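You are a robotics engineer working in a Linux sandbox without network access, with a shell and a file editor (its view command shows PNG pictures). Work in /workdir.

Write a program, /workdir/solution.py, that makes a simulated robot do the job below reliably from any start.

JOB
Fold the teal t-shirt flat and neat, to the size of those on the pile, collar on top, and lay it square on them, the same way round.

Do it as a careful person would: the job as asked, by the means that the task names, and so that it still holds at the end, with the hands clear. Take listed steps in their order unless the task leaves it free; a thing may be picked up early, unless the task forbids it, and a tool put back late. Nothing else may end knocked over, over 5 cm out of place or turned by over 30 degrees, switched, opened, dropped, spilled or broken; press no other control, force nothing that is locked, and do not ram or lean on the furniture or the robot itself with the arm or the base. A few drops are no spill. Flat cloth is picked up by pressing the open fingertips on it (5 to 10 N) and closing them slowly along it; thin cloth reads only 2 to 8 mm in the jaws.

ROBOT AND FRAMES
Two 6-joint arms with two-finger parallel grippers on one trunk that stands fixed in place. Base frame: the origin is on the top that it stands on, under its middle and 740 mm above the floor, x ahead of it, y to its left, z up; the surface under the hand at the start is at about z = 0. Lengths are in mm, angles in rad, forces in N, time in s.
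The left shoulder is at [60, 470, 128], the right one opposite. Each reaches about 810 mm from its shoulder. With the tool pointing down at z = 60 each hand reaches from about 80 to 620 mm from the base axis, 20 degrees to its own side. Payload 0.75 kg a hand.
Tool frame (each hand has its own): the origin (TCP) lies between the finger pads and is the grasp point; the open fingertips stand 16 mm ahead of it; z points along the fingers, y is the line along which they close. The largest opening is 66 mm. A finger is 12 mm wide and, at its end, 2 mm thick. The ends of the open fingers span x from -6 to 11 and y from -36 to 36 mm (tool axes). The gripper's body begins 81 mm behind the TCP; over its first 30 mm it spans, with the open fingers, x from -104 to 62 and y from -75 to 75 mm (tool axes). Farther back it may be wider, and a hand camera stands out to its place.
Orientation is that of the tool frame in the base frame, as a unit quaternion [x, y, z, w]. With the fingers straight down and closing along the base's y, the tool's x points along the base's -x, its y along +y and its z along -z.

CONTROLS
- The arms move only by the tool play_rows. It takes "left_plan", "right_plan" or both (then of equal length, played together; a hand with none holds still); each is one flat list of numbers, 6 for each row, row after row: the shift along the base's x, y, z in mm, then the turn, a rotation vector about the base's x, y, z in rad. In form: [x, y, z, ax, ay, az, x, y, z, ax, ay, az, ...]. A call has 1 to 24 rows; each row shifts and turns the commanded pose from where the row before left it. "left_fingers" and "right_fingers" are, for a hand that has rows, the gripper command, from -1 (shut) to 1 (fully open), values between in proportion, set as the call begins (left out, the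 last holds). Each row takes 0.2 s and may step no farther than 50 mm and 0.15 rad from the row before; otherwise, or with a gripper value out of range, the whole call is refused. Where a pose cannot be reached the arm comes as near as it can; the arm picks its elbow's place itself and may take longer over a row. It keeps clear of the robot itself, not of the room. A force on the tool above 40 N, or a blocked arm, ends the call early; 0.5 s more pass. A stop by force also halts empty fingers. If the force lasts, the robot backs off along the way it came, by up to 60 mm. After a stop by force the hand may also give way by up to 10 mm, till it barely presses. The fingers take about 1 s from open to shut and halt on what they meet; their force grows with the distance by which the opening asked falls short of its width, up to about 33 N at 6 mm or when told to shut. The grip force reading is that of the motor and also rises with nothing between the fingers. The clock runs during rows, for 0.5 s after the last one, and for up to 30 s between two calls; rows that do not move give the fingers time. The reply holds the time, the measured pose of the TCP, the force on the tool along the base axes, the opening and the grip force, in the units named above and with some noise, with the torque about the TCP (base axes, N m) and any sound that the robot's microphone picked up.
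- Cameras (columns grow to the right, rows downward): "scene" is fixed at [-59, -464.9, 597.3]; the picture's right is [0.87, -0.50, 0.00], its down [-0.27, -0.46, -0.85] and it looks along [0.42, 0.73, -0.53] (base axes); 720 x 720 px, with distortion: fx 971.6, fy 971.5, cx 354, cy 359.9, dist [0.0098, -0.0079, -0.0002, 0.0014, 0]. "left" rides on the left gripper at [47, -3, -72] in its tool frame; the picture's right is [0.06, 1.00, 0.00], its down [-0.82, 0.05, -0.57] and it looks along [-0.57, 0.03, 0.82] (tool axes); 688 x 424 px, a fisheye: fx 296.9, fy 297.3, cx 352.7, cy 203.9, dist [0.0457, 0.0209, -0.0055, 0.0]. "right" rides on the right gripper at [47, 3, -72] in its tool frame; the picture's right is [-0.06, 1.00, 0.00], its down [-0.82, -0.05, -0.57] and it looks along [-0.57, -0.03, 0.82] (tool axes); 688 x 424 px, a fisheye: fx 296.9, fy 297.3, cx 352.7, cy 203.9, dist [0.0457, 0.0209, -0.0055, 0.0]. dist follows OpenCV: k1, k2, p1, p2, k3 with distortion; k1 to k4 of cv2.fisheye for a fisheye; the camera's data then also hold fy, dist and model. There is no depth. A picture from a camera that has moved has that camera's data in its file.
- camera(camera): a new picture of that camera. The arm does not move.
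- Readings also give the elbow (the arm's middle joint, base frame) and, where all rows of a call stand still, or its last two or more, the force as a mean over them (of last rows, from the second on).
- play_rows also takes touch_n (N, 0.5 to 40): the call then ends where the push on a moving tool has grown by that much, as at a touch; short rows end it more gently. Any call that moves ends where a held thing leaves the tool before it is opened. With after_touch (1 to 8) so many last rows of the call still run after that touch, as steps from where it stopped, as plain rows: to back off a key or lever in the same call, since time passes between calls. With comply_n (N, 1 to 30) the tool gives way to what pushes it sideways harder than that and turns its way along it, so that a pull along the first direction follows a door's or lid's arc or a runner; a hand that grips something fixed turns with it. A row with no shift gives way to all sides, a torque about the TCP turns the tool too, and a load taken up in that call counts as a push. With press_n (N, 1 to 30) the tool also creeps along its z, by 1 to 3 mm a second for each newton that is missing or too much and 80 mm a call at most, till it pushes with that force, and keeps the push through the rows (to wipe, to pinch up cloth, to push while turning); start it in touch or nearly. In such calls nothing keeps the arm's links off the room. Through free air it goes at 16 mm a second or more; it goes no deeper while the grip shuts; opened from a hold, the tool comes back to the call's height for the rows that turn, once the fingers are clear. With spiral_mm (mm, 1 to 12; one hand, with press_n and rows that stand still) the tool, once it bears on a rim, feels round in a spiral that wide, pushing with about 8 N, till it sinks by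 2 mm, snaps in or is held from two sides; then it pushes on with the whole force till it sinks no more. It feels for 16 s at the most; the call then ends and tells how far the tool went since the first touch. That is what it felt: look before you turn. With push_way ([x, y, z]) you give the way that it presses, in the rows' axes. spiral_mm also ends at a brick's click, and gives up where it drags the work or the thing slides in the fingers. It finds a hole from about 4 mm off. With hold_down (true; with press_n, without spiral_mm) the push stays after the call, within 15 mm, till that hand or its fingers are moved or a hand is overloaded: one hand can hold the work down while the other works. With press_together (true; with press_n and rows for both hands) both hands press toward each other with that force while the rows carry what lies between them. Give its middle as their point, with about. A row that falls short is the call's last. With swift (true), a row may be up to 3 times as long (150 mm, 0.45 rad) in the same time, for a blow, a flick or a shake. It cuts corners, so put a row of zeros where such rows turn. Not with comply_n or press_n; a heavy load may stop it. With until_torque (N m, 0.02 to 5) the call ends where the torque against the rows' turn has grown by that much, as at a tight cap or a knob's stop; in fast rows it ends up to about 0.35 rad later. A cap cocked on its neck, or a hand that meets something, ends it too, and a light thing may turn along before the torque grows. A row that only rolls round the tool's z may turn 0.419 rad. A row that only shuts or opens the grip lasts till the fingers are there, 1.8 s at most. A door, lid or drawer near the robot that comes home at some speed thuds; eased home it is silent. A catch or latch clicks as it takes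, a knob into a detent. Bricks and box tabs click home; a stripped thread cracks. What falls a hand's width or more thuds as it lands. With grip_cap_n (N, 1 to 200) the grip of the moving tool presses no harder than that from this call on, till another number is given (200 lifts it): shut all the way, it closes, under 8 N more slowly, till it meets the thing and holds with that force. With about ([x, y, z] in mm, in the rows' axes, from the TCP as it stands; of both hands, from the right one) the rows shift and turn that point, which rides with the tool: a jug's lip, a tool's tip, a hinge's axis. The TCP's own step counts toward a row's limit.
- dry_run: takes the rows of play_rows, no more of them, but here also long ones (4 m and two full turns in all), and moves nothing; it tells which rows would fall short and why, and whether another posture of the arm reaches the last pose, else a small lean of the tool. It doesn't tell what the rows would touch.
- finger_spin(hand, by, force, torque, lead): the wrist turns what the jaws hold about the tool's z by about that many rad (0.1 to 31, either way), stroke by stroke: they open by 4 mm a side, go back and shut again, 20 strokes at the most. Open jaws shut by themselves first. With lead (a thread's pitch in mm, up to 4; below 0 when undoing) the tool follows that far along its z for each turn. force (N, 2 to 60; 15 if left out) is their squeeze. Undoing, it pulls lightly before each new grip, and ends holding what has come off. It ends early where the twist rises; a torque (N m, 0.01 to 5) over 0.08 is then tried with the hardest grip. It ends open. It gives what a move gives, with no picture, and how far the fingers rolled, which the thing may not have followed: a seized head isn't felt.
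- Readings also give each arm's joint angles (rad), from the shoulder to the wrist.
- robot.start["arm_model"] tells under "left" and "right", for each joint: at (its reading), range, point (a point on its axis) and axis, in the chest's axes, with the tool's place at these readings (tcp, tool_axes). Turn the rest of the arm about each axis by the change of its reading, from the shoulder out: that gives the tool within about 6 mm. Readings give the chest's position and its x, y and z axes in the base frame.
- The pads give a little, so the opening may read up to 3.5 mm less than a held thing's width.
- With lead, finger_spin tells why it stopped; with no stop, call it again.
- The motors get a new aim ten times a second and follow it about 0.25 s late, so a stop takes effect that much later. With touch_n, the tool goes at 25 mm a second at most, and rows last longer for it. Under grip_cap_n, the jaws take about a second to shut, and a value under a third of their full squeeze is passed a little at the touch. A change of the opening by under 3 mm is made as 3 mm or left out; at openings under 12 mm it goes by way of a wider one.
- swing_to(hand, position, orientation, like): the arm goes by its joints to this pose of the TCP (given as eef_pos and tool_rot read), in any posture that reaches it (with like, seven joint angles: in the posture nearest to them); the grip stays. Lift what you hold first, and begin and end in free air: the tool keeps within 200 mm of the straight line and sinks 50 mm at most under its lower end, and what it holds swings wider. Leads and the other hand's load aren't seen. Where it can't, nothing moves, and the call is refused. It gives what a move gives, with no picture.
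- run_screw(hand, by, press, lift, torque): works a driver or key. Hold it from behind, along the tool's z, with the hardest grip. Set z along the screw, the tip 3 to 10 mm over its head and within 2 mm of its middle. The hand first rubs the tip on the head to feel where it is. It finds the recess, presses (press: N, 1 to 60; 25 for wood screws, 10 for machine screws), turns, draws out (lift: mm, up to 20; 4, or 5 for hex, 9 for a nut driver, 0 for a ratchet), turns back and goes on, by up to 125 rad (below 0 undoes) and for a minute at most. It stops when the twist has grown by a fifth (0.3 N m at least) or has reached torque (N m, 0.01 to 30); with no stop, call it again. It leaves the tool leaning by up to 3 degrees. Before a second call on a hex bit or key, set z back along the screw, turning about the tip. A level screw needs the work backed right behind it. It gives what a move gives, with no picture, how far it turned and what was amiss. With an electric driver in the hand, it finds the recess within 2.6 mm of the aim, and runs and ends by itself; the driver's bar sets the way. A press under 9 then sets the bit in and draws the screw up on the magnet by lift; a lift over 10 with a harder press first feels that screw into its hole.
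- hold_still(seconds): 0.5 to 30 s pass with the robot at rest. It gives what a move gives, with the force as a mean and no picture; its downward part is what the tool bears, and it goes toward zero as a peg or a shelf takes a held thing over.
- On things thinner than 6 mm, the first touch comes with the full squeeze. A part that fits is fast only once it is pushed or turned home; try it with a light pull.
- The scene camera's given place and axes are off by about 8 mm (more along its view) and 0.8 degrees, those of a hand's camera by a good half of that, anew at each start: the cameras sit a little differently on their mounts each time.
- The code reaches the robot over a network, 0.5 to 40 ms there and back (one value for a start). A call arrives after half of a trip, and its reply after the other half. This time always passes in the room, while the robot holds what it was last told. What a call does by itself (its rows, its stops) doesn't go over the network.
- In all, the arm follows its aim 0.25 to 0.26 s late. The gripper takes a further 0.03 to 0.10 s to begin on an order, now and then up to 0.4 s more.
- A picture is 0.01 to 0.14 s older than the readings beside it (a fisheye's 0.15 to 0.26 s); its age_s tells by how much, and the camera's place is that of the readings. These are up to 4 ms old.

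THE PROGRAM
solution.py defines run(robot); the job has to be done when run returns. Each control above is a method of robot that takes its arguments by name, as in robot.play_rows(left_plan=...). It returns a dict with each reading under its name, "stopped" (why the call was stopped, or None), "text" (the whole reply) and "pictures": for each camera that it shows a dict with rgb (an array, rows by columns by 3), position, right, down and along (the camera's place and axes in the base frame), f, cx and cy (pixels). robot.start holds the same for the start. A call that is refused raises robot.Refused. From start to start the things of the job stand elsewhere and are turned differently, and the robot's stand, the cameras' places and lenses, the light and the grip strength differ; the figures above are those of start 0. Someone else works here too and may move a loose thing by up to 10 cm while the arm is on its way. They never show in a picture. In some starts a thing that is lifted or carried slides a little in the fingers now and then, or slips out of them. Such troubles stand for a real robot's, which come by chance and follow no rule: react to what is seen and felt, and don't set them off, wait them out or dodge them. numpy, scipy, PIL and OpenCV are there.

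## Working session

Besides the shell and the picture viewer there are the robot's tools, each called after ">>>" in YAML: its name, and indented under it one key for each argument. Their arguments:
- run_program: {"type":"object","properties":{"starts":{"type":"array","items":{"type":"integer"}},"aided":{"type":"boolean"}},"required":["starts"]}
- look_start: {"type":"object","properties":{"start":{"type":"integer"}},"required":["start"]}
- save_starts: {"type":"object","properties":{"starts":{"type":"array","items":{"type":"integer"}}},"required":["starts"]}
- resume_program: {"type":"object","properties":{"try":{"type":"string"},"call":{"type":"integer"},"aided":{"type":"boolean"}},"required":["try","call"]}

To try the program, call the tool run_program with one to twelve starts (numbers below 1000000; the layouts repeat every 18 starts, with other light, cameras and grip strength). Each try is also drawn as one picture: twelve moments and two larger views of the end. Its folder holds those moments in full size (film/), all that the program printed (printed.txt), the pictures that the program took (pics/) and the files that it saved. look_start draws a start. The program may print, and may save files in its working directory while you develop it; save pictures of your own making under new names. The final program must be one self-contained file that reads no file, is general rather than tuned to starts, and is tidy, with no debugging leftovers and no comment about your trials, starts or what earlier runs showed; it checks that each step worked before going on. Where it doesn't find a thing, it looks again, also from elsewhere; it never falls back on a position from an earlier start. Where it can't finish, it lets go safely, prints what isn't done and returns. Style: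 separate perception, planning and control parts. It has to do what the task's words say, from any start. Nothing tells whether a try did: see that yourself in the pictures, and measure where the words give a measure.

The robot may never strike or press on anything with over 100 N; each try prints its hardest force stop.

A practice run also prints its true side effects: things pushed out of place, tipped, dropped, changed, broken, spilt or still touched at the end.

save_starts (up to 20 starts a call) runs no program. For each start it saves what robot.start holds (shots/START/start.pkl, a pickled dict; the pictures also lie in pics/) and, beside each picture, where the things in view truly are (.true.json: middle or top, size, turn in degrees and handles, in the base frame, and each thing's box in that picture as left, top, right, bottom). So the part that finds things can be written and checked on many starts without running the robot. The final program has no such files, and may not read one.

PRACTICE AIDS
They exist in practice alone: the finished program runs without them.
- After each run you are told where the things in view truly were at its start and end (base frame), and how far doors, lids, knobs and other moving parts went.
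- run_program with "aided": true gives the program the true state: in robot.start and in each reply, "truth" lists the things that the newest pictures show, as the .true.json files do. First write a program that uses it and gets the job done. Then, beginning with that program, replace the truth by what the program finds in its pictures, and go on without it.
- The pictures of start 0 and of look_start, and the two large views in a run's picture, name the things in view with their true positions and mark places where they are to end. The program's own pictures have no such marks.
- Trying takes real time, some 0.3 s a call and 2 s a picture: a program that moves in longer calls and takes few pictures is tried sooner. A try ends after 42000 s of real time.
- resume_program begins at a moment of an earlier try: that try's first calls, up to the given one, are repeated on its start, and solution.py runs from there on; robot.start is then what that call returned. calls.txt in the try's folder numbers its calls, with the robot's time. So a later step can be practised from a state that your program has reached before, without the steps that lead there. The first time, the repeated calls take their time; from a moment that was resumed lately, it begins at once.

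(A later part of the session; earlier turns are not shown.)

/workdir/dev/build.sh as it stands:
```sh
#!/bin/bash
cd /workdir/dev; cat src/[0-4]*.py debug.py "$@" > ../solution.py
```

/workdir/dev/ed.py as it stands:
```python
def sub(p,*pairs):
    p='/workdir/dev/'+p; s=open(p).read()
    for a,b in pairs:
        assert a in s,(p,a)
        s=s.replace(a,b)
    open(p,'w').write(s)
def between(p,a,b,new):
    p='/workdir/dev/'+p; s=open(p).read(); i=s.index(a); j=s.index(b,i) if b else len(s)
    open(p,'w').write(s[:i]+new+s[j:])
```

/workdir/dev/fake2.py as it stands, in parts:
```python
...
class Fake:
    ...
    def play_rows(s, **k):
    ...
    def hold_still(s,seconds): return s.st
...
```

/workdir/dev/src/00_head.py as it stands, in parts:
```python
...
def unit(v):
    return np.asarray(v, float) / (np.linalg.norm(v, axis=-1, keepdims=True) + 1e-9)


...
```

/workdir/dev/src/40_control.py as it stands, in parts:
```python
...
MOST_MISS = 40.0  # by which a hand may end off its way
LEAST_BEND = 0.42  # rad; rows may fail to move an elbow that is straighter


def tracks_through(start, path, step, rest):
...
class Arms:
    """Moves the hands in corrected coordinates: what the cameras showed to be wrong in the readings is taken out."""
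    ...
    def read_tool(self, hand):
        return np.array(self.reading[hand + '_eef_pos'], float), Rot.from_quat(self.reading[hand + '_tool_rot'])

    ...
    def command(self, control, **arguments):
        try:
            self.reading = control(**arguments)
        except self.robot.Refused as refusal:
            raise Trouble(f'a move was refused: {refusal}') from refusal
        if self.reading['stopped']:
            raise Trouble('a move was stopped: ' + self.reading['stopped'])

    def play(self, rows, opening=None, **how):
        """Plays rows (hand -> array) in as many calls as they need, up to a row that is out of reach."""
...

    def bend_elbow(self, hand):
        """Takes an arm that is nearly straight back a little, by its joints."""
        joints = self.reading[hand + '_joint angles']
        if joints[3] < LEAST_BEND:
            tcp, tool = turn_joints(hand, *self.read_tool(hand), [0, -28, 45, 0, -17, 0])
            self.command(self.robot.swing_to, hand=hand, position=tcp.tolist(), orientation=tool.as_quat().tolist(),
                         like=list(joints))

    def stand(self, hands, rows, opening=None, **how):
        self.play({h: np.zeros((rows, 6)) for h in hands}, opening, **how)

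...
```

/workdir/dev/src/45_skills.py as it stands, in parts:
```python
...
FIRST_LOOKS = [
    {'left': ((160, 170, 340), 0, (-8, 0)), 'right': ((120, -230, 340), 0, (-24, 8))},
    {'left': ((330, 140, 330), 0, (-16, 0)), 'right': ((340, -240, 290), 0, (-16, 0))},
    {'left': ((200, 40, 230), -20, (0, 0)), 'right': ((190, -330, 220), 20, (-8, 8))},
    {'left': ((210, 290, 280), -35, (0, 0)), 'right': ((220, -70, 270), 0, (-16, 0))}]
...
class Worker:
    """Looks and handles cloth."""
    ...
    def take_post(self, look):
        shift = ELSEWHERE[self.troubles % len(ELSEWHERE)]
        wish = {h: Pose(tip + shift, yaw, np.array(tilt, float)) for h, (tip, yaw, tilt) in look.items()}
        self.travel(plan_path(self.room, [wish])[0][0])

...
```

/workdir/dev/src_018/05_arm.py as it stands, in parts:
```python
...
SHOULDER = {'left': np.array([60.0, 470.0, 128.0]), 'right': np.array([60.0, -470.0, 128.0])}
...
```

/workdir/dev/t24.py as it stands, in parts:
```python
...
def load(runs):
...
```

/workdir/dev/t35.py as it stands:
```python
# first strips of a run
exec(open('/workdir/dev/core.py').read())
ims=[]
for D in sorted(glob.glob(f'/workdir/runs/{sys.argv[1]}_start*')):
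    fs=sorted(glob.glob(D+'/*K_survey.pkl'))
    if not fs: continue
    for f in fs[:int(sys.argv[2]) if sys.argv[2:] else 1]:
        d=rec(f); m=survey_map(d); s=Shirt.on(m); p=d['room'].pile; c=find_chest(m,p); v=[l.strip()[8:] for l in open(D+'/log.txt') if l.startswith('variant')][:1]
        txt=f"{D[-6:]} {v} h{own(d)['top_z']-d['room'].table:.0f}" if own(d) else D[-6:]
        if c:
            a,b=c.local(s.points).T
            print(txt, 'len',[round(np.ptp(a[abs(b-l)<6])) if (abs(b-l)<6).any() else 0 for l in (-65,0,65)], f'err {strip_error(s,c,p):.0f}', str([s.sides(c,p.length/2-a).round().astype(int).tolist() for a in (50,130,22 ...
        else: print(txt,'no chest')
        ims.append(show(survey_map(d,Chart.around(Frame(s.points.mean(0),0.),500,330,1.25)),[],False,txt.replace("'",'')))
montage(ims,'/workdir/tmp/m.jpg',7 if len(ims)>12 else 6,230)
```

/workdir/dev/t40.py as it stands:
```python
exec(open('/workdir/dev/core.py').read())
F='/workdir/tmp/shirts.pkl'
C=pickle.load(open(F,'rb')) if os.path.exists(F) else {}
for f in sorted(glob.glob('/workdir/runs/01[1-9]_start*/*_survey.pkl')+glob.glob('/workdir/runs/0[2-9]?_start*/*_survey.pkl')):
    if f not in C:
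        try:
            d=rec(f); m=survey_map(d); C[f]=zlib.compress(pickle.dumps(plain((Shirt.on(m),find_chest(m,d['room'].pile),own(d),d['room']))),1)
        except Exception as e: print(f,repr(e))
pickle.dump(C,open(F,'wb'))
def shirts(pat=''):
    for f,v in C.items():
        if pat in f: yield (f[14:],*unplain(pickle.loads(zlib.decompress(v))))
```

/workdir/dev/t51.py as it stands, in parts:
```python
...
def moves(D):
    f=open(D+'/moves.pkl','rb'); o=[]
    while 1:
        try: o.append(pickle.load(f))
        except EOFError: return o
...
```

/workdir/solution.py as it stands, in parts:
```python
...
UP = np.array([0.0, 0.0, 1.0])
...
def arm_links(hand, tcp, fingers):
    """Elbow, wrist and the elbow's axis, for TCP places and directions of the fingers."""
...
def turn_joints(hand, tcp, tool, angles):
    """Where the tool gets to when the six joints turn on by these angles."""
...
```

```bash
cd /workdir/runs/019_start92820; head -12 calls.txt | cut -c1-400; head -5 log.txt | cut -c1-300; python3 - <<'E'
import pickle,numpy as np
np.set_printoptions(suppress=True,precision=2,linewidth=200)
f=open('moves.pkl','rb')
for i in range(7):
    s,k,r=pickle.load(f)
    print(s,{a:(len(b)//6 if isinstance(b,list) else b) for a,b in k.items()},r['t'],r['right_eef_pos'],r['right_joint angles'],r['right_force'],r['right_elbow'],r.get('stopped'))
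    if 'right_plan' in k: print('   sum',np.reshape(k['right_plan'],(-1,6)).sum(0))
E
```

```text
1 1.8 s swing_to
2 6.2 s play_rows
3 8.3 s swing_to
4 11.0 s play_rows
5 11.0 s camera
6 11.1 s camera
7 14.3 s play_rows
8 14.3 s camera
9 14.4 s camera
10 17.6 s play_rows
11 17.6 s camera
12 17.6 s camera
variant 10 2
 first t=20.9 w=30
 pile t=33.8 w=61
A survey t=43.9 w=80 open=0.25 top=64.0 own=[[304, 94, -4], [287, 75, -4], [311, -20, -5], [261, 168, -5]] neck=[354.0, 109.0, -4.0]
A plan t=43.9 w=97 stretch cost 163 end [array([470., 315.,  35.]), array([ 470., -135.,   35.])]
start {} 0.0 [352.0, -28.4, 209.7] [0.986, 0.895, 0.0, 0.188, 0.003, 2.094, 0.981] [0.1, -0.3, -1.0] [209.8, -244.1, 269.1] None
 {'left_plan': 15, 'right_plan': 15, 'left_fingers': 1.0, 'right_fingers': 1.0} 6.2 [273.4, -40.4, 339.8] [0.949, 0.731, 0.0, 0.054, 0.496, 2.204, 1.319] [-3.0, -4.3, -7.9] [201.9, -271.0, 311.9] stopped in row 15 (right hand): the arm was blocked; the commanded pose is now the measured one
   sum [-220.64 -196.26  124.95    0.17    0.4    -0.  ]
 {'left_plan': 9, 'right_plan': 9, 'left_fingers': 1.0, 'right_fingers': 1.0} 11.0 [163.6, -263.1, 371.3] [0.552, -0.351, 0.0, 1.604, 0.747, 2.021, 0.848] [2.9, 2.8, 2.0] [19.9, -495.1, 430.0] None
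   sum [ -59.39 -162.47   30.94    0.18    0.17    0.17]
 {'left_plan': 11, 'right_plan': 11, 'left_fingers': 1.0, 'right_fingers': 1.0} 14.3 [375.2, -264.7, 319.6] [0.473, 0.161, 0.0, 1.07, 0.216, 1.983, 0.543] [-3.9, -2.3, -2.1] [154.9, -421.0, 414.9] None
   sum [216.64  -2.25 -50.29  -0.31  -0.4   -0.  ]
 {'left_plan': 11, 'right_plan': 11, 'left_fingers': 1.0, 'right_fingers': 1.0} 17.6 [230.7, -359.7, 251.7] [0.346, -0.394, 0.0, 1.92, 0.239, 1.824, 0.038] [3.9, 1.3, 3.4] [2.8, -490.0, 428.0] None
   sum [-146.18  -92.49  -70.36    0.07    0.07    0.34]
 {'left_plan': 11, 'right_plan': 11, 'left_fingers': 1.0, 'right_fingers': 1.0} 20.9 [255.0, -92.5, 297.8] [1.042, 0.347, 0.0, 0.862, 0.122, 2.004, 1.075] [-5.2, -8.7, -6.5] [139.7, -333.2, 390.1] None
   sum [ 27.08 264.61  51.87  -0.22  -0.11  -0.32]
 {'left_plan': 11, 'right_plan': 11, 'left_fingers': 1.0, 'right_fingers': 1.0} 29.2 [138.3, -221.8, 207.1] [1.004, -0.218, 0.0, 1.932, 0.346, 1.632, 1.365] [2.7, 3.5, 0.8] [56.0, -476.0, 434.0] None
   sum [-119.38 -128.33  -95.57   -0.06    0.28   -0.38]
```

```bash
cd /workdir/dev; python3 t35.py 019; python3 t49.py 017 018 019 >/dev/null; python3 t52.py 017 018 019 | tail -60
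```

```text
230080 ['4 0'] h26 len [430, 433, 409] err 11 [[65,91],[72,90],[77,85],[79,82],[80,83]]
263451 ['10 2'] h28 len [412, 425, 431] err 20 [[75,75],[84,87],[87,69],[92,65],[96,61]]
307311 ['10 1'] h26 len [425, 422, 431] err 18 [[72,77],[82,84],[87,72],[89,68],[91,65]]
426429 ['10 1'] h30 len [429, 422, 414] err 18 [[68,77],[75,96],[82,72],[83,67],[81,68]]
461629 ['10 1'] h32 len [435, 420, 434] err 17 [[78,69],[84,74],[89,68],[89,68],[87,69]]
690066 ['4 0'] h22 len [433, 426, 430] err 10 [[71,83],[76,95],[81,82],[82,80],[84,83]]
743729 ['10 1'] h27 len [432, 423, 425] err 26 [[64,69],[70,110],[74,73],[69,75],[62,79]]
758245 ['4 0'] h31 len [432, 430, 435] err 19 [[72,89],[82,88],[86,85],[83,81],[78,80]]
868606 ['10 2'] h30 len [428, 426, 441] err 15 [[78,66],[84,80],[90,70],[90,70],[84,73]]
900061 ['4 0'] h27 len [441, 433, 440] err 14 [[82,83],[86,87],[88,87],[89,81],[88,77]]
t92820 ['10 2'] h25 len [435, 424, 423] err 16 [[65,86],[73,102],[78,79],[79,73],[80,70]]
957012 ['10 2'] h35 len [422, 424, 420] err 16 [[69,69],[74,93],[74,68],[75,69],[81,70]]
R
   mean 100.6 sd 12.2
   loo 9.6 reach:0.15
   loo 8.8 reach:0.15 sL:0.49
   loo 8.6 reach:0.16 sL:0.61 da:-0.50
   loo 8.5 reach:0.16 sL:0.61 da:-0.61 hR:0.26
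n
   mean 3.4 sd 12.9
   loo 10.2 reach:-0.15
   loo 9.9 reach:-0.15 mR:0.46
   loo 9.7 reach:-0.14 mR:0.45 gS:-5.38
   loo 9.5 reach:-0.12 mR:0.47 gS:-6.42 tRb:1.05
off
   mean -1.7 sd 9.9
   loo 6.9 reach:-0.13
   loo 6.7 reach:-0.11 tRb:0.92
   loo 6.5 reach:-0.12 tRb:0.89 da:0.34
   loo 6.3 reach:-0.11 tRb:1.06 da:0.34 gS:-3.65
thick
   mean 38.9 sd 4.5
   loo 4.2 t0R:1.22
   loo 4.1 t0R:1.31 cL:0.15
   loo 4.0 t0R:1.25 cL:0.21 pRa:0.18
   loo 4.0 t0R:1.20 cL:0.21 pRa:0.19 gL:1.20
              cL    cR    sL    sR    mL    mR    hL    hR    jS    jH    gS    gH    zS    zH   pLb   pRb    gL    gR reach     L     R     n     W thick
018 194555    66    71    69    98    74    68    70    75   -80   -70   3.3   3.3   161   151    30   -34   6.7   5.9   670    78    94    -7   172    38
019 743729    78    65    81    71    80    70    71    75   -64   -70   3.3   3.3   150   150    42   -24   6.7   5.9   573   100    75    17   175    38
018 634189    67    74    73    94    76    67    70    67   -80   -70   3.6   3.3   153   149    46   -36   6.9   6.6   724    75   103   -11   178    36
019 868606    78    67    85    77    90    70    84    73   -76   -64   3.4   3.4   154   152    46   -25   6.2   5.0   741    83    95    -6   178    38
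018 253696    60    77    73    92    83    65    98    55   -80   -56   3.8   3.8   151   150    40   -30   8.4   5.9   660    88    91    14   179    37
018 611956    65    75    73   106    82    71    85    63   -76   -64   3.8   3.1   142   150    40   -34   5.9   5.6   624    94    85    15   179    38
019 230080    66    90    73    89    78    84    80    83   -86   -76   4.0   4.8   163   165    26   -45   6.2   6.4   665    87    92    16   179    38
019 426429    71    69    80    83    83    68    79    68   -71   -52   3.5   3.2   152   152    44   -31   6.4   5.2   720    76   105    -4   181    39
017 410383    82    77    87    79    94    76    83    74   -77   -67   4.4   3.9   158   157    37   -31   7.8   7.0   648    97    84     7   181    43
017 887649    76    85    83    83    87    80    89    79   -83   -72   3.6   3.3   159   159    46   -39   6.0   6.3   716    81   100    -8   181    34
018 317627    72    63    77    87    80    64    91    63   -71   -56   3.7   3.7   149   146    46   -23   6.8   7.1   612   104    78     3   182    36
018 769039    72    67    79    92    84    66    83    66   -73   -59   4.1   3.7   150   144    41   -24   6.1   6.6   689    90    92   -16   182    39
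019 957012    70    69    75    93    74    68    81    70   -73   -68   3.0   3.2   152   150    33   -35   7.2   6.3   619   110    74    39   184    36
018 882810    73    72    83    84    86    70    75    68   -77   -68   3.2   3.8   152   151    49   -32   8.0   7.0   639    94    91     2   185    44
017 419724    71    78    79    88    83    79    82    79   -79   -70   3.8   5.1   156   162    40   -39   6.1   6.1   644   101    86    14   187    36
018 448898    63    78    70   106    76    75    75    77   -75   -67   3.9   3.4   146   149    36   -35   6.2   5.7   674    93    95     2   188    37
019 92820     65    86    74   101    79    77    80    70   -79   -73   4.6   3.6   152   154    33   -40   6.9   6.9   720    77   112   -17   189    36
017 19111     72    84    77    94    83    79    81    78   -82   -72   4.1   4.2   155   160    37   -37   6.6   6.6   731    78   113   -17   191    36
019 690066    72    83    77    90    82    81    84    83   -81   -72   4.0   3.5   160   164    41   -38   5.2   5.2   641    93   100    11   193    34
017 312885    75    80    81    90    82    79    80    81   -82   -69   3.8   4.2   165   161    40   -45   6.2   6.2   715    77   117   -10   194    49
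019 307311    84    69    91    69    97    66    96    65   -76   -55   3.8   5.2   154   150    40   -21   6.5   5.2   725    77   117   -14   194    33
018 413174    61    78    73   106    81    66    84    61   -74   -62   3.6   4.2   145   147    42   -29   6.3   6.7   621   110    86     9   196    40
017 877174    80    79    87    79    94    75    89    74   -82   -58   3.0   3.7   160   164    52   -36   6.0   6.0   737    89   109    -8   198    41
019 263451    76    75    84    84    88    68    96    61   -75   -64   4.6   3.8   149   153    45   -30   8.4   6.1   769    84   115    -5   199    35
017 903461    82    86    89    85    91    82    85    74   -80   -74   3.8   4.3   163   160    40   -31   6.6   6.7   577   107    95     3   202    45
018 981638    87    72    91    76    92    75    87    75   -73   -68   3.0   4.6   151   152    46   -26   6.8   5.3   631    95   108     8   203    33
019 900061    82    83    87    87    88    86    88    77   -80   -74   4.6   3.5   165   162    32   -35   6.5   8.1   690   102   101     1   203    35
017 355200    85    76    91    76    96    72    91    66   -78   -64   4.2   4.2   161   160    48   -32   6.4   6.4   617   106    98     9   204    31
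017 100253    80    82    87    83    89    80    79    82   -81   -61   3.0   3.0   167   160    35   -36   6.9   6.2   673    97   107     3   204    46
017 619670    73    79    81    88    84    76    84    78   -82   -73   3.1   4.3   158   157    48   -41   6.6   6.6   617   113    92    10   205    37
017 733161    78    83    87    84    92    78    91    73   -84   -67   4.5   3.4   160   158    43   -45   6.7   5.6   766    93   113    -8   206    46
019 461629    88    75    97    68   103    62    92    60   -63   -58   3.7   3.7   151   148    53   -15   6.8   6.2   647    98   112   -20   210    45
017 171346    75    83    81    85    83    82    82    81   -82   -69   4.3   3.4   162   163    35   -39   6.7   6.0   667    97   113    14   210    34
018 496600    91    64    94    65    96    65    87    71   -74   -55   4.1   4.4   155   153    54   -22   6.7   6.3   737    79   141   -38   220    52
019 758245    73    88    83    88    87    85    78    80   -83   -72   3.6   4.2   163   164    33   -39   6.5   6.9   729    84   137   -13   221    44
```

View /workdir/tmp/m.jpg

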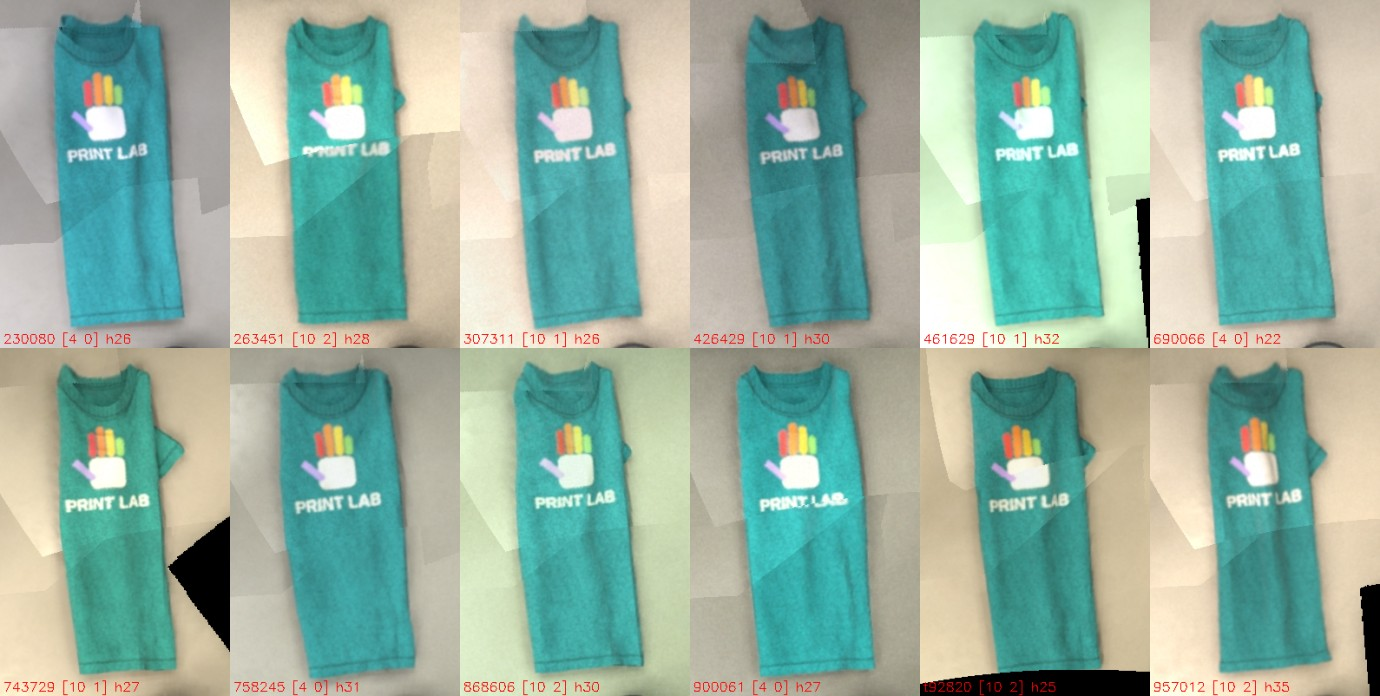

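```bash
cd /workdir/dev; cp -r src src_019; cat > e20.py <<'E'

def run(robot):
    def show(r): print(r['t'], r['right_eef_pos'], r['right_joint angles'], r['stopped'] if 'stopped' in r else '')
    print([l for l in robot.start['text'].split('\n') if not l.startswith(('left_', 'right_', 'chest'))])
    show(robot.start); print(robot.start['left_joint angles'])
    show(robot.hold_still(seconds=1))
    a = Arms(robot)
    for i in range(2):
        try: a.bend_elbow('right')
        except Trouble as t: print(t)
        show(a.reading)
E
./build.sh e20.py
```

```text
(no output)
```

>>> resume_program:
  try: "019_start92820"
  call: 1

```text
start 92820: the program ran to its end; ended at 5 s after 3 calls; force stops 0; side effects: none; picture: runs/020_start92820/film.png
truly, at the start (base frame, mm): teal t-shirt middle [327.0, 69.0, 19.0], its own corners (two of the hem, then the upper outer ends) [[304.0, 94.0, -4.0], [287.0, 75.0, -4.0], [311.0, -20.0, -5.0], [261.0, 168.0, -5.0]], the middle of its top edge [354.0, 109.0, -4.0], 25% lying open; lint roller middle [582.0, 495.0, 20.0], turned -91.0 degrees; folded teal t-shirt middle [131.0, -211.0, 43.0]; folded teal t-shirt middle [136.0, -214.0, 23.0]; folded teal t-shirt middle [132.0, -207.0, 4.0]
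truly, at the end (base frame, mm): teal t-shirt middle [327.0, 69.0, 19.0], its own corners (two of the hem, then the upper outer ends) [[304.0, 94.0, -4.0], [287.0, 75.0, -4.0], [311.0, -20.0, -5.0], [261.0, 168.0, -5.0]], the middle of its top edge [354.0, 109.0, -4.0], 25% lying open; lint roller middle [582.0, 495.0, 20.0], turned -91.0 degrees; folded teal t-shirt middle [131.0, -211.0, 43.0]; folded teal t-shirt middle [136.0, -214.0, 23.0]; folded teal t-shirt middle [132.0, -207.0, 4.0]
['t: 1.8']
1.8 [345.2, -38.6, 226.7] [0.984, 0.939, 0.0, 0.033, 0.005, 2.21, 0.981] None
[0.449, -0.042, 0.0, 1.637, -0.002, 1.56, 0.445]
3.3 [345.2, -38.6, 226.7] [0.984, 0.939, 0.0, 0.033, 0.005, 2.21, 0.981] None
4.2 [345.2, -38.6, 226.7] [0.984, 0.939, 0.0, 0.033, 0.005, 2.21, 0.981] None
4.9 [345.2, -38.6, 226.7] [0.984, 0.939, 0.0, 0.033, 0.005, 2.21, 0.981] None
```

```bash
cd /workdir/dev; cat ../runs/020_start92820/calls.txt; python3 - <<'E'
exec(open('../solution.py').read())
f=open('../runs/019_start92820/moves.pkl','rb')
for i in range(2):
    s,k,r=pickle.load(f)
    tcp=np.array(r['right_eef_pos']); tool=Rot.from_quat(r['right_tool_rot'])
    t,o=turn_joints('right',tcp,tool,[0,-28,45,0,-17,0])
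    print(tcp,tool.as_quat()*100,t,o.as_quat()*100, arm_links('right',tcp,tool.apply(UP)), arm_links('right',t,o.apply(UP)))
    if i==0:
        for j in r['arm_model']['right']['joints'] if 'joints' in r['arm_model']['right'] else r['arm_model']['right'].items(): print(j)
E
```

```text
1 1.8 s swing_to
2 3.3 s hold_still
3 4.2 s swing_to
4 4.9 s swing_to
[352.  -28.4 209.7] [ -0.3 100.   -1.4  -1.1] [311.8 -88.9 234.3] [ -0.3 100.   -1.4  -1.1] (array([ 208.3, -246.3,  274.7]), array([356.4, -22.8, 409.4]), array([-0.8,  0.6,  0. ])) (array([ 152.9, -329.9,  383.6]), array([316.2, -83.4, 433.9]), array([-0.8,  0.6,  0. ]))
('at', [0.98524, 0.89605, 0.0, 0.18815, 0.00349, 2.09387, 0.98018])
('range', [[-3.05433, 3.05433], [-1.81514, 1.22173], [0.0, 0.0], [0.03491, 3.10669], [-3.05433, 3.05433], [-1.8326, 2.19911], [-3.05433, 3.05433]])
('point', [[60.0, -470.0, -48.0], [60.0, -470.0, 0.0], [60.0, -470.0, 0.0], [210.0, -243.8, 141.0], [307.7, -96.4, 234.5], [356.6, -22.8, 281.2], [354.2, -25.8, 176.6]])
('axis', [[0.0, 0.0, 1.0], [-0.8334, 0.5527, 0.0], [0.0, 0.0, 0.0], [-0.8334, 0.5527, 0.0], [0.4885, 0.7367, 0.4676], [-0.8343, 0.5513, 0.0031], [-0.0227, -0.0287, -0.9993]])
('slides', [False, False, False, False, False, False, False])
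('tcp', [352.1, -28.5, 81.6])
('tool_axes', [[-0.9997, -0.0056, 0.022], [-0.0062, 0.9996, -0.0286], [-0.0219, -0.0287, -0.9993]])
[273.4 -40.4 339.8] [  2.1  98.   14.5 -13.8] [ 219.3 -100.1  343.5] [  8.1  97.1  15.8 -16.3] (array([ 186.8, -292.9,  342.8]), array([326.2, -98.3, 523.6]), array([-0.8,  0.6,  0. ])) (array([ 113.2, -395.7,  419.9]), array([ 277.3, -166.5,  522.8]), array([-0.8,  0.6,  0. ]))
```

```bash
cd /workdir/dev; python3 - <<'E'
from ed import *
between('src/40_control.py','    def bend_elbow','    def stand','''    def bend_elbow(self, hand):
        """Takes an arm that is nearly straight back a little, by its joints."""
        joints = np.array(self.reading[hand + '_joint angles'])
        if joints[3] < LEAST_BEND:
            tcp, tool = turn_joints(hand, *self.read_tool(hand), np.delete(BENDING, 2))
            self.command(self.robot.swing_to, hand=hand, position=tcp.tolist(), orientation=tool.as_quat().tolist(),
                         like=(joints + np.radians(BENDING)).tolist())

''')
sub('src/40_control.py',("straighter\n","straighter\nBENDING = [0, -32, 0, 52, 0, -20, 0]  # of the joints as they are read; the third one is fixed\n"))
E
sed -n 1,10p src/40_control.py; sed -n 88,108p src/40_control.py; ./build.sh e20.py
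```

```text
# ---------------------------------------------------------------- control

MAX_ROWS = 24
MAX_SHIFT, MAX_TURN = 49.0, 0.148  # mm and rad in one row
MOST_MISS = 40.0  # by which a hand may end off its way
LEAST_BEND = 0.42  # rad; rows may fail to move an elbow that is straighter
BENDING = [0, -32, 0, 52, 0, -20, 0]  # of the joints as they are read; the third one is fixed


            if self.miss(path[-1]) < MOST_MISS:
                return
            path = path[1 + np.argmin([self.miss(poses) for poses in path]):] or path[-1:]
        raise Trouble('a hand did not get to its place')

    def bend_elbow(self, hand):
        """Takes an arm that is nearly straight back a little, by its joints."""
        joints = np.array(self.reading[hand + '_joint angles'])
        if joints[3] < LEAST_BEND:
            tcp, tool = turn_joints(hand, *self.read_tool(hand), np.delete(BENDING, 2))
            self.command(self.robot.swing_to, hand=hand, position=tcp.tolist(), orientation=tool.as_quat().tolist(),
                         like=(joints + np.radians(BENDING)).tolist())

    def stand(self, hands, rows, opening=None, **how):
        self.play({h: np.zeros((rows, 6)) for h in hands}, opening, **how)

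    def picture(self, hand):
        return self.robot.camera(camera=hand)['pictures'][hand]
```

>>> resume_program:
  try: "019_start92820"
  call: 1

```text
start 92820: the program ran to its end; ended at 5 s after 3 calls; force stops 0; side effects: none; picture: runs/021_start92820/film.png
truly, at the start (base frame, mm): teal t-shirt middle [327.0, 69.0, 19.0], its own corners (two of the hem, then the upper outer ends) [[304.0, 94.0, -4.0], [287.0, 75.0, -4.0], [311.0, -20.0, -5.0], [261.0, 168.0, -5.0]], the middle of its top edge [354.0, 109.0, -4.0], 25% lying open; lint roller middle [582.0, 495.0, 20.0], turned -91.0 degrees; folded teal t-shirt middle [131.0, -211.0, 43.0]; folded teal t-shirt middle [136.0, -214.0, 23.0]; folded teal t-shirt middle [132.0, -207.0, 4.0]
truly, at the end (base frame, mm): teal t-shirt middle [327.0, 69.0, 19.0], its own corners (two of the hem, then the upper outer ends) [[304.0, 94.0, -4.0], [287.0, 75.0, -4.0], [311.0, -20.0, -5.0], [261.0, 168.0, -5.0]], the middle of its top edge [354.0, 109.0, -4.0], 25% lying open; lint roller middle [582.0, 495.0, 20.0], turned -91.0 degrees; folded teal t-shirt middle [131.0, -211.0, 43.0]; folded teal t-shirt middle [136.0, -214.0, 23.0]; folded teal t-shirt middle [132.0, -207.0, 4.0]
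['t: 1.8']
1.8 [345.2, -38.6, 226.7] [0.984, 0.939, 0.0, 0.033, 0.005, 2.21, 0.981] None
[0.449, -0.042, 0.0, 1.637, -0.002, 1.56, 0.445]
3.3 [345.2, -38.6, 226.7] [0.984, 0.939, 0.0, 0.033, 0.005, 2.21, 0.981] None
4.3 [345.2, -38.6, 226.7] [0.984, 0.939, 0.0, 0.033, 0.005, 2.21, 0.981] None
5.0 [345.2, -38.6, 226.7] [0.984, 0.939, 0.0, 0.033, 0.005, 2.21, 0.981] None
```

```bash
cd /workdir/dev; cat > e20.py <<'E'

def run(robot):
    def show(r): print(r['t'], r['right_eef_pos'], r['right_joint angles'], [l[:200] for l in r['text'].split('\n') if not l.startswith(('t:', 'left_', 'right_', 'chest'))])
    show(robot.start)
    print(robot.dry_run(right_plan=[-50, -75, 20, 0, 0, 0])['text'][:500])
    print(robot.dry_run(right_plan=[-45, -260, 40, 0, 0, 0])['text'][:500])
    show(robot.swing_to(hand='right', position=[300, -300, 266], orientation=[0, 1, 0, 0], like=[0.6, -0.4, 0, 1.9, 0, 1.5, 0.6]))
E
./build.sh e20.py
```

```text
(no output)
```

>>> resume_program:
  try: "019_start92820"
  call: 1

```text
start 92820: the program ran to its end; ended at 3 s after 3 calls; force stops 0; side effects: none; picture: runs/022_start92820/film.png
truly, at the start (base frame, mm): teal t-shirt middle [327.0, 69.0, 19.0], its own corners (two of the hem, then the upper outer ends) [[304.0, 94.0, -4.0], [287.0, 75.0, -4.0], [311.0, -20.0, -5.0], [261.0, 168.0, -5.0]], the middle of its top edge [354.0, 109.0, -4.0], 25% lying open; lint roller middle [582.0, 495.0, 20.0], turned -91.0 degrees; folded teal t-shirt middle [131.0, -211.0, 43.0]; folded teal t-shirt middle [136.0, -214.0, 23.0]; folded teal t-shirt middle [132.0, -207.0, 4.0]
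truly, at the end (base frame, mm): teal t-shirt middle [327.0, 69.0, 19.0], its own corners (two of the hem, then the upper outer ends) [[304.0, 94.0, -4.0], [287.0, 75.0, -4.0], [311.0, -20.0, -5.0], [261.0, 168.0, -5.0]], the middle of its top edge [354.0, 109.0, -4.0], 25% lying open; lint roller middle [582.0, 495.0, 20.0], turned -91.0 degrees; folded teal t-shirt middle [131.0, -211.0, 43.0]; folded teal t-shirt middle [136.0, -214.0, 23.0]; folded teal t-shirt middle [132.0, -207.0, 4.0]
1.8 [345.2, -38.6, 226.7] [0.984, 0.939, 0.0, 0.033, 0.005, 2.21, 0.981] []
every row is in reach
every row is in reach
3.3 [389.4, -78.9, 252.7] [0.869, 0.888, 0.0, 0.033, 0.005, 2.21, 0.869] []
```

```bash
cd /workdir/dev; cat > e20.py <<'E'

def run(robot):
    def show(r): print(r['t'], r['right_eef_pos'], r['right_joint angles'], [l[:100] for l in r['text'].split('\n') if not l.startswith(('t:', 'left_', 'right_', 'chest'))])
    a = Arms(robot)
    tcp, tool = a.read_tool('right')
    elbow, wrist, hinge = arm_links('right', tcp, tool.apply(UP))
    out = unit(wrist - SHOULDER['right']); down = np.cross(hinge, out)
    for step in (10 * out, 20 * down, 20 * down - 15 * out, 10 * down - 25 * out, -25 * out):
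        show(robot.play_rows(right_plan=[*step, 0, 0, 0]))
E
./build.sh e20.py
```

```text
(no output)
```

>>> resume_program:
  try: "019_start92820"
  call: 1

```text
start 92820: the program ran to its end; ended at 6 s after 5 calls; force stops 0; side effects: none; picture: runs/023_start92820/film.png
truly, at the start (base frame, mm): teal t-shirt middle [327.0, 69.0, 19.0], its own corners (two of the hem, then the upper outer ends) [[304.0, 94.0, -4.0], [287.0, 75.0, -4.0], [311.0, -20.0, -5.0], [261.0, 168.0, -5.0]], the middle of its top edge [354.0, 109.0, -4.0], 25% lying open; lint roller middle [582.0, 495.0, 20.0], turned -91.0 degrees; folded teal t-shirt middle [131.0, -211.0, 43.0]; folded teal t-shirt middle [136.0, -214.0, 23.0]; folded teal t-shirt middle [132.0, -207.0, 4.0]
truly, at the end (base frame, mm): teal t-shirt middle [327.0, 69.0, 19.0], its own corners (two of the hem, then the upper outer ends) [[304.0, 94.0, -4.0], [287.0, 75.0, -4.0], [311.0, -20.0, -5.0], [261.0, 168.0, -5.0]], the middle of its top edge [354.0, 109.0, -4.0], 25% lying open; folded teal t-shirt middle [131.0, -211.0, 43.0]; lint roller middle [582.0, 495.0, 20.0], turned -91.0 degrees; folded teal t-shirt middle [136.0, -214.0, 23.0]; folded teal t-shirt middle [132.0, -207.0, 4.0]
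2.5 [345.2, -38.6, 226.7] [0.984, 0.939, 0.0, 0.033, 0.005, 2.21, 0.981] ["right joints allow a turn about the tool's z of: [1.92, -4.014]"]
3.2 [345.2, -38.6, 226.7] [0.984, 0.939, 0.0, 0.033, 0.005, 2.21, 0.981] ["right joints allow a turn about the tool's z of: [1.92, -4.014]"]
4.0 [346.0, -37.3, 217.8] [0.984, 0.956, 0.0, 0.033, 0.005, 2.21, 0.981] ["right joints allow a turn about the tool's z of: [1.92, -4.014]"]
4.7 [347.6, -34.8, 199.4] [0.986, 0.993, 0.0, 0.031, 0.005, 2.21, 0.981] ["right joints allow a turn about the tool's z of: [1.92, -4.014]"]
5.9 [347.9, -35.1, 198.8] [0.986, 0.993, 0.0, 0.031, 0.003, 2.21, 0.981] ["right joints allow a turn about the tool's z of: [0.0, 0.0]", 'stops so far: 1', 'stopped in row 1 (right hand): the arm was blocked; the commanded pose is now the measured one']
```

```bash
cd /workdir/dev; sed -i 's/for step in (.*):/for step in (25 * down, 25 * down - 5 * out, 10 * down - 25 * out, -25 * out, -25 * out - 25 * down):/; s/if not l.startswith((/if not l.startswith(("right j", /' e20.py; ./build.sh e20.py
```

```text
(no output)
```

>>> resume_program:
  try: "019_start92820"
  call: 0

```text
refused: call: 1 to 147 in that try
```

>>> run_program:
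  starts: [92820]
  aided: true

```text
start 92820: the program ran to its end; ended at 4 s after 5 calls; force stops 0; side effects: none; picture: runs/024_start92820/film.png
truly, at the start (base frame, mm): teal t-shirt middle [327.0, 69.0, 19.0], its own corners (two of the hem, then the upper outer ends) [[304.0, 94.0, -4.0], [287.0, 75.0, -4.0], [311.0, -20.0, -5.0], [261.0, 168.0, -5.0]], the middle of its top edge [354.0, 109.0, -4.0], 25% lying open; lint roller middle [582.0, 495.0, 20.0], turned -91.0 degrees; folded teal t-shirt middle [131.0, -211.0, 43.0]; folded teal t-shirt middle [136.0, -214.0, 23.0]; folded teal t-shirt middle [132.0, -207.0, 4.0]
truly, at the end (base frame, mm): teal t-shirt middle [327.0, 69.0, 19.0], its own corners (two of the hem, then the upper outer ends) [[304.0, 94.0, -4.0], [287.0, 75.0, -4.0], [311.0, -20.0, -5.0], [261.0, 168.0, -5.0]], the middle of its top edge [354.0, 109.0, -4.0], 25% lying open; lint roller middle [582.0, 495.0, 20.0], turned -91.0 degrees; folded teal t-shirt middle [131.0, -211.0, 43.0]; folded teal t-shirt middle [136.0, -214.0, 23.0]; folded teal t-shirt middle [132.0, -207.0, 4.0]
0.8 [357.7, -20.1, 195.1] [0.986, 0.934, 0.0, 0.164, 0.002, 2.065, 0.981] []
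1.5 [362.4, -12.9, 166.4] [0.986, 1.049, 0.0, 0.037, 0.002, 2.091, 0.981] []
2.2 [362.3, -13.0, 166.1] [0.986, 1.051, 0.0, 0.033, 0.002, 2.093, 0.981] ['right hand out of reach, approached as far as the arm can: row 1 (row 1: joint 3 at its end (1 is at']
2.9 [362.3, -13.0, 166.0] [0.986, 1.051, 0.0, 0.033, 0.002, 2.093, 0.981] ['right hand out of reach, approached as far as the arm can: row 1 (row 1: joint 3 at its end (1 is at']
3.6 [362.4, -13.0, 166.1] [0.986, 1.049, 0.0, 0.037, 0.002, 2.091, 0.981] ['right hand out of reach, approached as far as the arm can: row 1 (row 1: joint 3 at its end (1 is at']
```

```bash
cd /workdir/dev; cat > e20.py <<'E'

def run(robot):
    def show(r): print(r['t'], np.round(r['right_eef_pos']), r['right_joint angles'][1::2], 'reach' in r['text'], bool(r['stopped']))
    a = Arms(robot)
    def go(*steps):
        tcp, tool = a.read_tool('right')
        elbow, wrist, hinge = arm_links('right', tcp, tool.apply(UP))
        out = unit(wrist - SHOULDER['right'])
        rows = [np.r_[o * out + np.cross(p * hinge, tcp - wrist), p * hinge] for o, p in steps]
        a.reading = robot.play_rows(right_plan=np.ravel(rows).tolist()); show(a.reading)
    go((2, -0.14), (0, -0.14))
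    go((-2, 0.14), (-3, 0.14), (-10, 0), (-20, 0))
    print('again')
    go((20, 0), (10, 0), (5, 0))
    go((-2, -0.14), (-3, -0.14))
    go((5, 0))
    go((-2, 0.14), (-3, 0.14), (-10, 0), (-20, 0))
E
./build.sh e20.py
```

```text
(no output)
```

>>> run_program:
  starts: [92820]
  aided: true

```text
start 92820: the program ran to its end; ended at 6 s after 6 calls; force stops 0; side effects: none; picture: runs/025_start92820/film.png
truly, at the start (base frame, mm): teal t-shirt middle [327.0, 69.0, 19.0], its own corners (two of the hem, then the upper outer ends) [[304.0, 94.0, -4.0], [287.0, 75.0, -4.0], [311.0, -20.0, -5.0], [261.0, 168.0, -5.0]], the middle of its top edge [354.0, 109.0, -4.0], 25% lying open; lint roller middle [582.0, 495.0, 20.0], turned -91.0 degrees; folded teal t-shirt middle [131.0, -211.0, 43.0]; folded teal t-shirt middle [136.0, -214.0, 23.0]; folded teal t-shirt middle [132.0, -207.0, 4.0]
truly, at the end (base frame, mm): teal t-shirt middle [327.0, 69.0, 19.0], its own corners (two of the hem, then the upper outer ends) [[304.0, 94.0, -4.0], [287.0, 75.0, -4.0], [311.0, -20.0, -5.0], [261.0, 168.0, -5.0]], the middle of its top edge [354.0, 109.0, -4.0], 25% lying open; folded teal t-shirt middle [131.0, -211.0, 43.0]; lint roller middle [582.0, 495.0, 20.0], turned -91.0 degrees; folded teal t-shirt middle [136.0, -214.0, 23.0]; folded teal t-shirt middle [132.0, -207.0, 4.0]
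0.8 [357. -20. 202.] [0.93, 0.147, 2.07] True False
2.2 [347. -35. 202.] [0.986, 0.033, 2.21] False False
again
3.3 [347. -35. 202.] [0.986, 0.033, 2.21] False False
4.2 [348. -36. 203.] [0.986, 0.033, 2.21] False False
4.9 [355. -24. 202.] [0.986, 0.033, 2.14] False False
6.3 [348. -35. 195.] [1.0, 0.033, 2.21] False False
```

```bash
cd /workdir/dev; cat > e20.py <<'E'

def run(robot):
    def show(r): print(r['t'], np.round(r['right_eef_pos']), r['right_joint angles'], [l[:300] for l in r['text'].split('\n') if not l.startswith(('t:', 'left_', 'right_', 'chest', 'right j'))])
    a = Arms(robot)
    for i in range(2):
        try: a.bend_elbow('right')
        except Trouble as t: print(t)
        show(a.reading)
        if a.reading['right_joint angles'][3] > 0.5: return
    show(robot.swing_to(hand='right', position=[300, -200, 266], orientation=[0, 1, 0, 0]))
    show(robot.swing_to(hand='right', position=[300, -200, 266], orientation=[0, 1, 0, 0], like=[0.8, -0.1, 0, 1.6, 3.0, -1.6, -2.3]))
E
./build.sh e20.py
```

```text
(no output)
```

>>> run_program:
  starts: [92820]
  aided: true

```text
start 92820: the program ran to its end; ended at 4 s after 4 calls; force stops 0; side effects: none; picture: runs/026_start92820/film.png
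truly, at the start (base frame, mm): teal t-shirt middle [327.0, 69.0, 19.0], its own corners (two of the hem, then the upper outer ends) [[304.0, 94.0, -4.0], [287.0, 75.0, -4.0], [311.0, -20.0, -5.0], [261.0, 168.0, -5.0]], the middle of its top edge [354.0, 109.0, -4.0], 25% lying open; lint roller middle [582.0, 495.0, 20.0], turned -91.0 degrees; folded teal t-shirt middle [131.0, -211.0, 43.0]; folded teal t-shirt middle [136.0, -214.0, 23.0]; folded teal t-shirt middle [132.0, -207.0, 4.0]
truly, at the end (base frame, mm): teal t-shirt middle [327.0, 69.0, 19.0], its own corners (two of the hem, then the upper outer ends) [[304.0, 94.0, -4.0], [287.0, 75.0, -4.0], [311.0, -20.0, -5.0], [261.0, 168.0, -5.0]], the middle of its top edge [354.0, 109.0, -4.0], 25% lying open; lint roller middle [582.0, 495.0, 20.0], turned -91.0 degrees; folded teal t-shirt middle [131.0, -211.0, 43.0]; folded teal t-shirt middle [136.0, -214.0, 23.0]; folded teal t-shirt middle [132.0, -207.0, 4.0]
1.8 [345. -39. 227.] [0.984, 0.937, 0.0, 0.033, 0.007, 2.21, 0.981] []
2.7 [345. -39. 227.] [0.984, 0.937, 0.0, 0.033, 0.007, 2.21, 0.981] []
3.6 [375. -67. 252.] [0.908, 0.89, 0.0, 0.033, 0.005, 2.21, 0.918] []
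4.3 [373. -65. 252.] [0.911, 0.89, 0.0, 0.033, 0.005, 2.21, 0.916] []
```

```bash
cd /workdir/dev; cat > e20.py <<'E'

def run(robot):
    a = Arms(robot)
    def show(n):
        r = a.reading
        print(n, r['t'], np.round(r['right_eef_pos']), r['right_joint angles'][1:6], [l[40:240] for l in r['text'].split('\n') if 'reach' in l or 'stopped' in l])
        return r['right_joint angles'][3] > 0.25
    def go(*steps, **k):
        tcp, tool = a.read_tool('right')
        elbow, wrist, hinge = arm_links('right', tcp, tool.apply(UP))
        out = unit(wrist - SHOULDER['right'])
        rows = [np.r_[o * out + np.cross(p * hinge + w * out, tcp - wrist), p * hinge + w * out] for o, p, w in steps]
        a.reading = robot.play_rows(right_plan=np.ravel(rows).tolist(), **k)
    def bend():
        try: a.bend_elbow('right')
        except Trouble as t: print(t)
    for n, f in enumerate([lambda: go(*[(-2, -0.05, 0)] * 10), bend, lambda: go((-60, 0, 0), swift=True), bend, lambda: go(*[(-10, 0.14, 0)] * 10), bend,
                           lambda: go(*[(-10, 0.05, 0.1)] * 10), bend, bend]):
        f()
        if show(n): return
E
./build.sh e20.py
```

```text
(no output)
```

>>> run_program:
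  starts: [92820]
  aided: true

```text
start 92820: the program ran to its end; ended at 18 s after 9 calls; force stops 0; side effects: none; picture: runs/027_start92820/film.png
truly, at the start (base frame, mm): teal t-shirt middle [327.0, 69.0, 19.0], its own corners (two of the hem, then the upper outer ends) [[304.0, 94.0, -4.0], [287.0, 75.0, -4.0], [311.0, -20.0, -5.0], [261.0, 168.0, -5.0]], the middle of its top edge [354.0, 109.0, -4.0], 25% lying open; lint roller middle [582.0, 495.0, 20.0], turned -91.0 degrees; folded teal t-shirt middle [131.0, -211.0, 43.0]; folded teal t-shirt middle [136.0, -214.0, 23.0]; folded teal t-shirt middle [132.0, -207.0, 4.0]
truly, at the end (base frame, mm): teal t-shirt middle [328.0, 70.0, 17.0], its own corners (two of the hem, then the upper outer ends) [[303.0, 94.0, -4.0], [287.0, 75.0, -4.0], [311.0, -20.0, -5.0], [262.0, 168.0, -5.0]], the middle of its top edge [354.0, 109.0, -4.0], 26% lying open; lint roller middle [582.0, 495.0, 20.0], turned -91.0 degrees; folded teal t-shirt middle [131.0, -211.0, 43.0]; folded teal t-shirt middle [136.0, -214.0, 23.0]; folded teal t-shirt middle [132.0, -207.0, 4.0]
0 2.5 [399.  44. 206.] [1.007, 0.0, 0.023, 0.005, 1.738] []
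1 3.8 [393.  35. 203.] [1.007, 0.0, 0.023, 0.005, 1.794] []
2 5.0 [394.  35. 203.] [1.007, 0.0, 0.023, 0.003, 1.794] ['as blocked; the commanded pose is now the measured one']
3 7.1 [381.  16. 218.] [0.967, 0.0, 0.035, 0.007, 1.892] []
4 10.2 [347. -32.  67.] [1.244, 0.0, 0.028, 0.016, 2.21] ['was blocked; the commanded pose is now the measured one']
5 12.3 [345. -35.  68.] [1.222, 0.0, 0.079, 0.017, 2.206] []
6 15.3 [ 43.  45. 165.] [1.255, 0.0, 0.021, 1.229, 2.211] ['was blocked; the commanded pose is now the measured one']
7 17.4 [ 22.  49. 204.] [1.208, 0.0, 0.033, 1.333, 2.152] []
8 18.4 [ -6.  38. 238.] [1.157, 0.0, 0.031, 1.391, 2.154] []
```

```bash
cd /workdir/dev; python3 - <<'E'
s=open('e20.py').read()
i=s.index('    for n, f in')
s=s[:i]+'''    def hold(): a.reading = robot.hold_still(seconds=1)
    def rows(r): a.reading = robot.play_rows(right_plan=r)
    for n, f in enumerate([bend, lambda: go(*[(-25, 0, 0)] * 10), hold, bend, lambda: rows([-5, -7, 15, 0, 0, 0] * 10), hold, bend, lambda: rows([0, -20, 0, 0, 0, 0] * 10), hold, bend]):
        f()
        if show(n): return
'''
open('e20.py','w').write(s)
E
./build.sh e20.py
```

```text
(no output)
```

>>> run_program:
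  starts: [92820]
  aided: true

```text
start 92820: the program ran to its end; ended at 8 s after 4 calls; force stops 0; side effects: none; picture: runs/028_start92820/film.png
truly, at the start (base frame, mm): teal t-shirt middle [327.0, 69.0, 19.0], its own corners (two of the hem, then the upper outer ends) [[304.0, 94.0, -4.0], [287.0, 75.0, -4.0], [311.0, -20.0, -5.0], [261.0, 168.0, -5.0]], the middle of its top edge [354.0, 109.0, -4.0], 25% lying open; lint roller middle [582.0, 495.0, 20.0], turned -91.0 degrees; folded teal t-shirt middle [131.0, -211.0, 43.0]; folded teal t-shirt middle [136.0, -214.0, 23.0]; folded teal t-shirt middle [132.0, -207.0, 4.0]
truly, at the end (base frame, mm): teal t-shirt middle [327.0, 69.0, 19.0], its own corners (two of the hem, then the upper outer ends) [[304.0, 94.0, -4.0], [287.0, 75.0, -4.0], [311.0, -20.0, -5.0], [261.0, 168.0, -5.0]], the middle of its top edge [354.0, 109.0, -4.0], 25% lying open; folded teal t-shirt middle [131.0, -211.0, 43.0]; folded teal t-shirt middle [136.0, -214.0, 23.0]; folded teal t-shirt middle [132.0, -207.0, 4.0]; lint roller middle [582.0, 495.0, 20.0], turned -91.0 degrees
0 1.8 [345. -38. 225.] [0.941, 0.0, 0.033, 0.005, 2.21] []
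1 4.8 [346. -38. 221.] [0.949, 0.0, 0.033, 0.003, 2.21] ['was blocked; the commanded pose is now the measured one']
2 6.3 [346. -38. 221.] [0.949, 0.0, 0.033, 0.002, 2.21] []
3 8.5 [ 288. -125.  213.] [0.253, 0.0, 1.288, 0.007, 1.693] []
```

```bash
cd /workdir/dev; python3 - <<'E'
from ed import *
between('src/40_control.py','    def bend_elbow','    def stand','''    def bend_elbow(self, hand):
        """Takes an arm that is nearly straight back a little: by its joints and by rows in turn, till it follows."""
        for attempt in range(5):
            joints, (tcp, tool) = self.reading[hand + '_joint angles'], self.read_tool(hand)
            if joints[3] > LEAST_BEND:
                return
            inward = unit((SHOULDER[hand] - tcp) * [1, 1, 0])
            with suppress(Trouble):
                if attempt % 2:
                    self.play({hand: np.tile(np.r_[25 * inward, 0, 0, 0], (10, 1))})
                else:
                    self.command(self.robot.swing_to, hand=hand, position=(tcp + 90 * inward).tolist(),
                                 orientation=tool.as_quat().tolist(), like=list(joints))

''')
sub('src/40_control.py',("BENDING = [0, -32, 0, 52, 0, -20, 0]  # of the joints as they are read; the third one is fixed\n",""),("LEAST_BEND = 0.42","LEAST_BEND = 0.35"))
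E
cat > e20.py <<'E'

def run(robot):
    w = Worker(robot); a = w.arms
    c = a.command
    def command(*x, **k):
        try: c(*x, **k)
        finally: print(a.reading['t'], np.round(a.reading['right_eef_pos']), a.reading['right_joint angles'][3])
    a.command = command
    w.take_post(FIRST_LOOKS[0])
E
./build.sh e20.py
```

```text
(no output)
```

>>> run_program:
  starts: [92820]
  aided: true

```text
start 92820: the program ran to its end; ended at 11 s after 4 calls; force stops 0; side effects: none; picture: runs/029_start92820/film.png
truly, at the start (base frame, mm): teal t-shirt middle [327.0, 69.0, 19.0], its own corners (two of the hem, then the upper outer ends) [[304.0, 94.0, -4.0], [287.0, 75.0, -4.0], [311.0, -20.0, -5.0], [261.0, 168.0, -5.0]], the middle of its top edge [354.0, 109.0, -4.0], 25% lying open; lint roller middle [582.0, 495.0, 20.0], turned -91.0 degrees; folded teal t-shirt middle [131.0, -211.0, 43.0]; folded teal t-shirt middle [136.0, -214.0, 23.0]; folded teal t-shirt middle [132.0, -207.0, 4.0]
truly, at the end (base frame, mm): teal t-shirt middle [327.0, 69.0, 19.0], its own corners (two of the hem, then the upper outer ends) [[304.0, 94.0, -4.0], [287.0, 75.0, -4.0], [311.0, -20.0, -5.0], [261.0, 168.0, -5.0]], the middle of its top edge [354.0, 109.0, -4.0], 25% lying open; folded teal t-shirt middle [131.0, -211.0, 43.0]; folded teal t-shirt middle [136.0, -214.0, 23.0]; folded teal t-shirt middle [132.0, -207.0, 4.0]
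2.1 [346. -37. 220.] 0.033
5.1 [346. -37. 220.] 0.033
7.2 [ 296. -114.  204.] 1.246
11.0 [ 130. -230.  357.] 1.491
```

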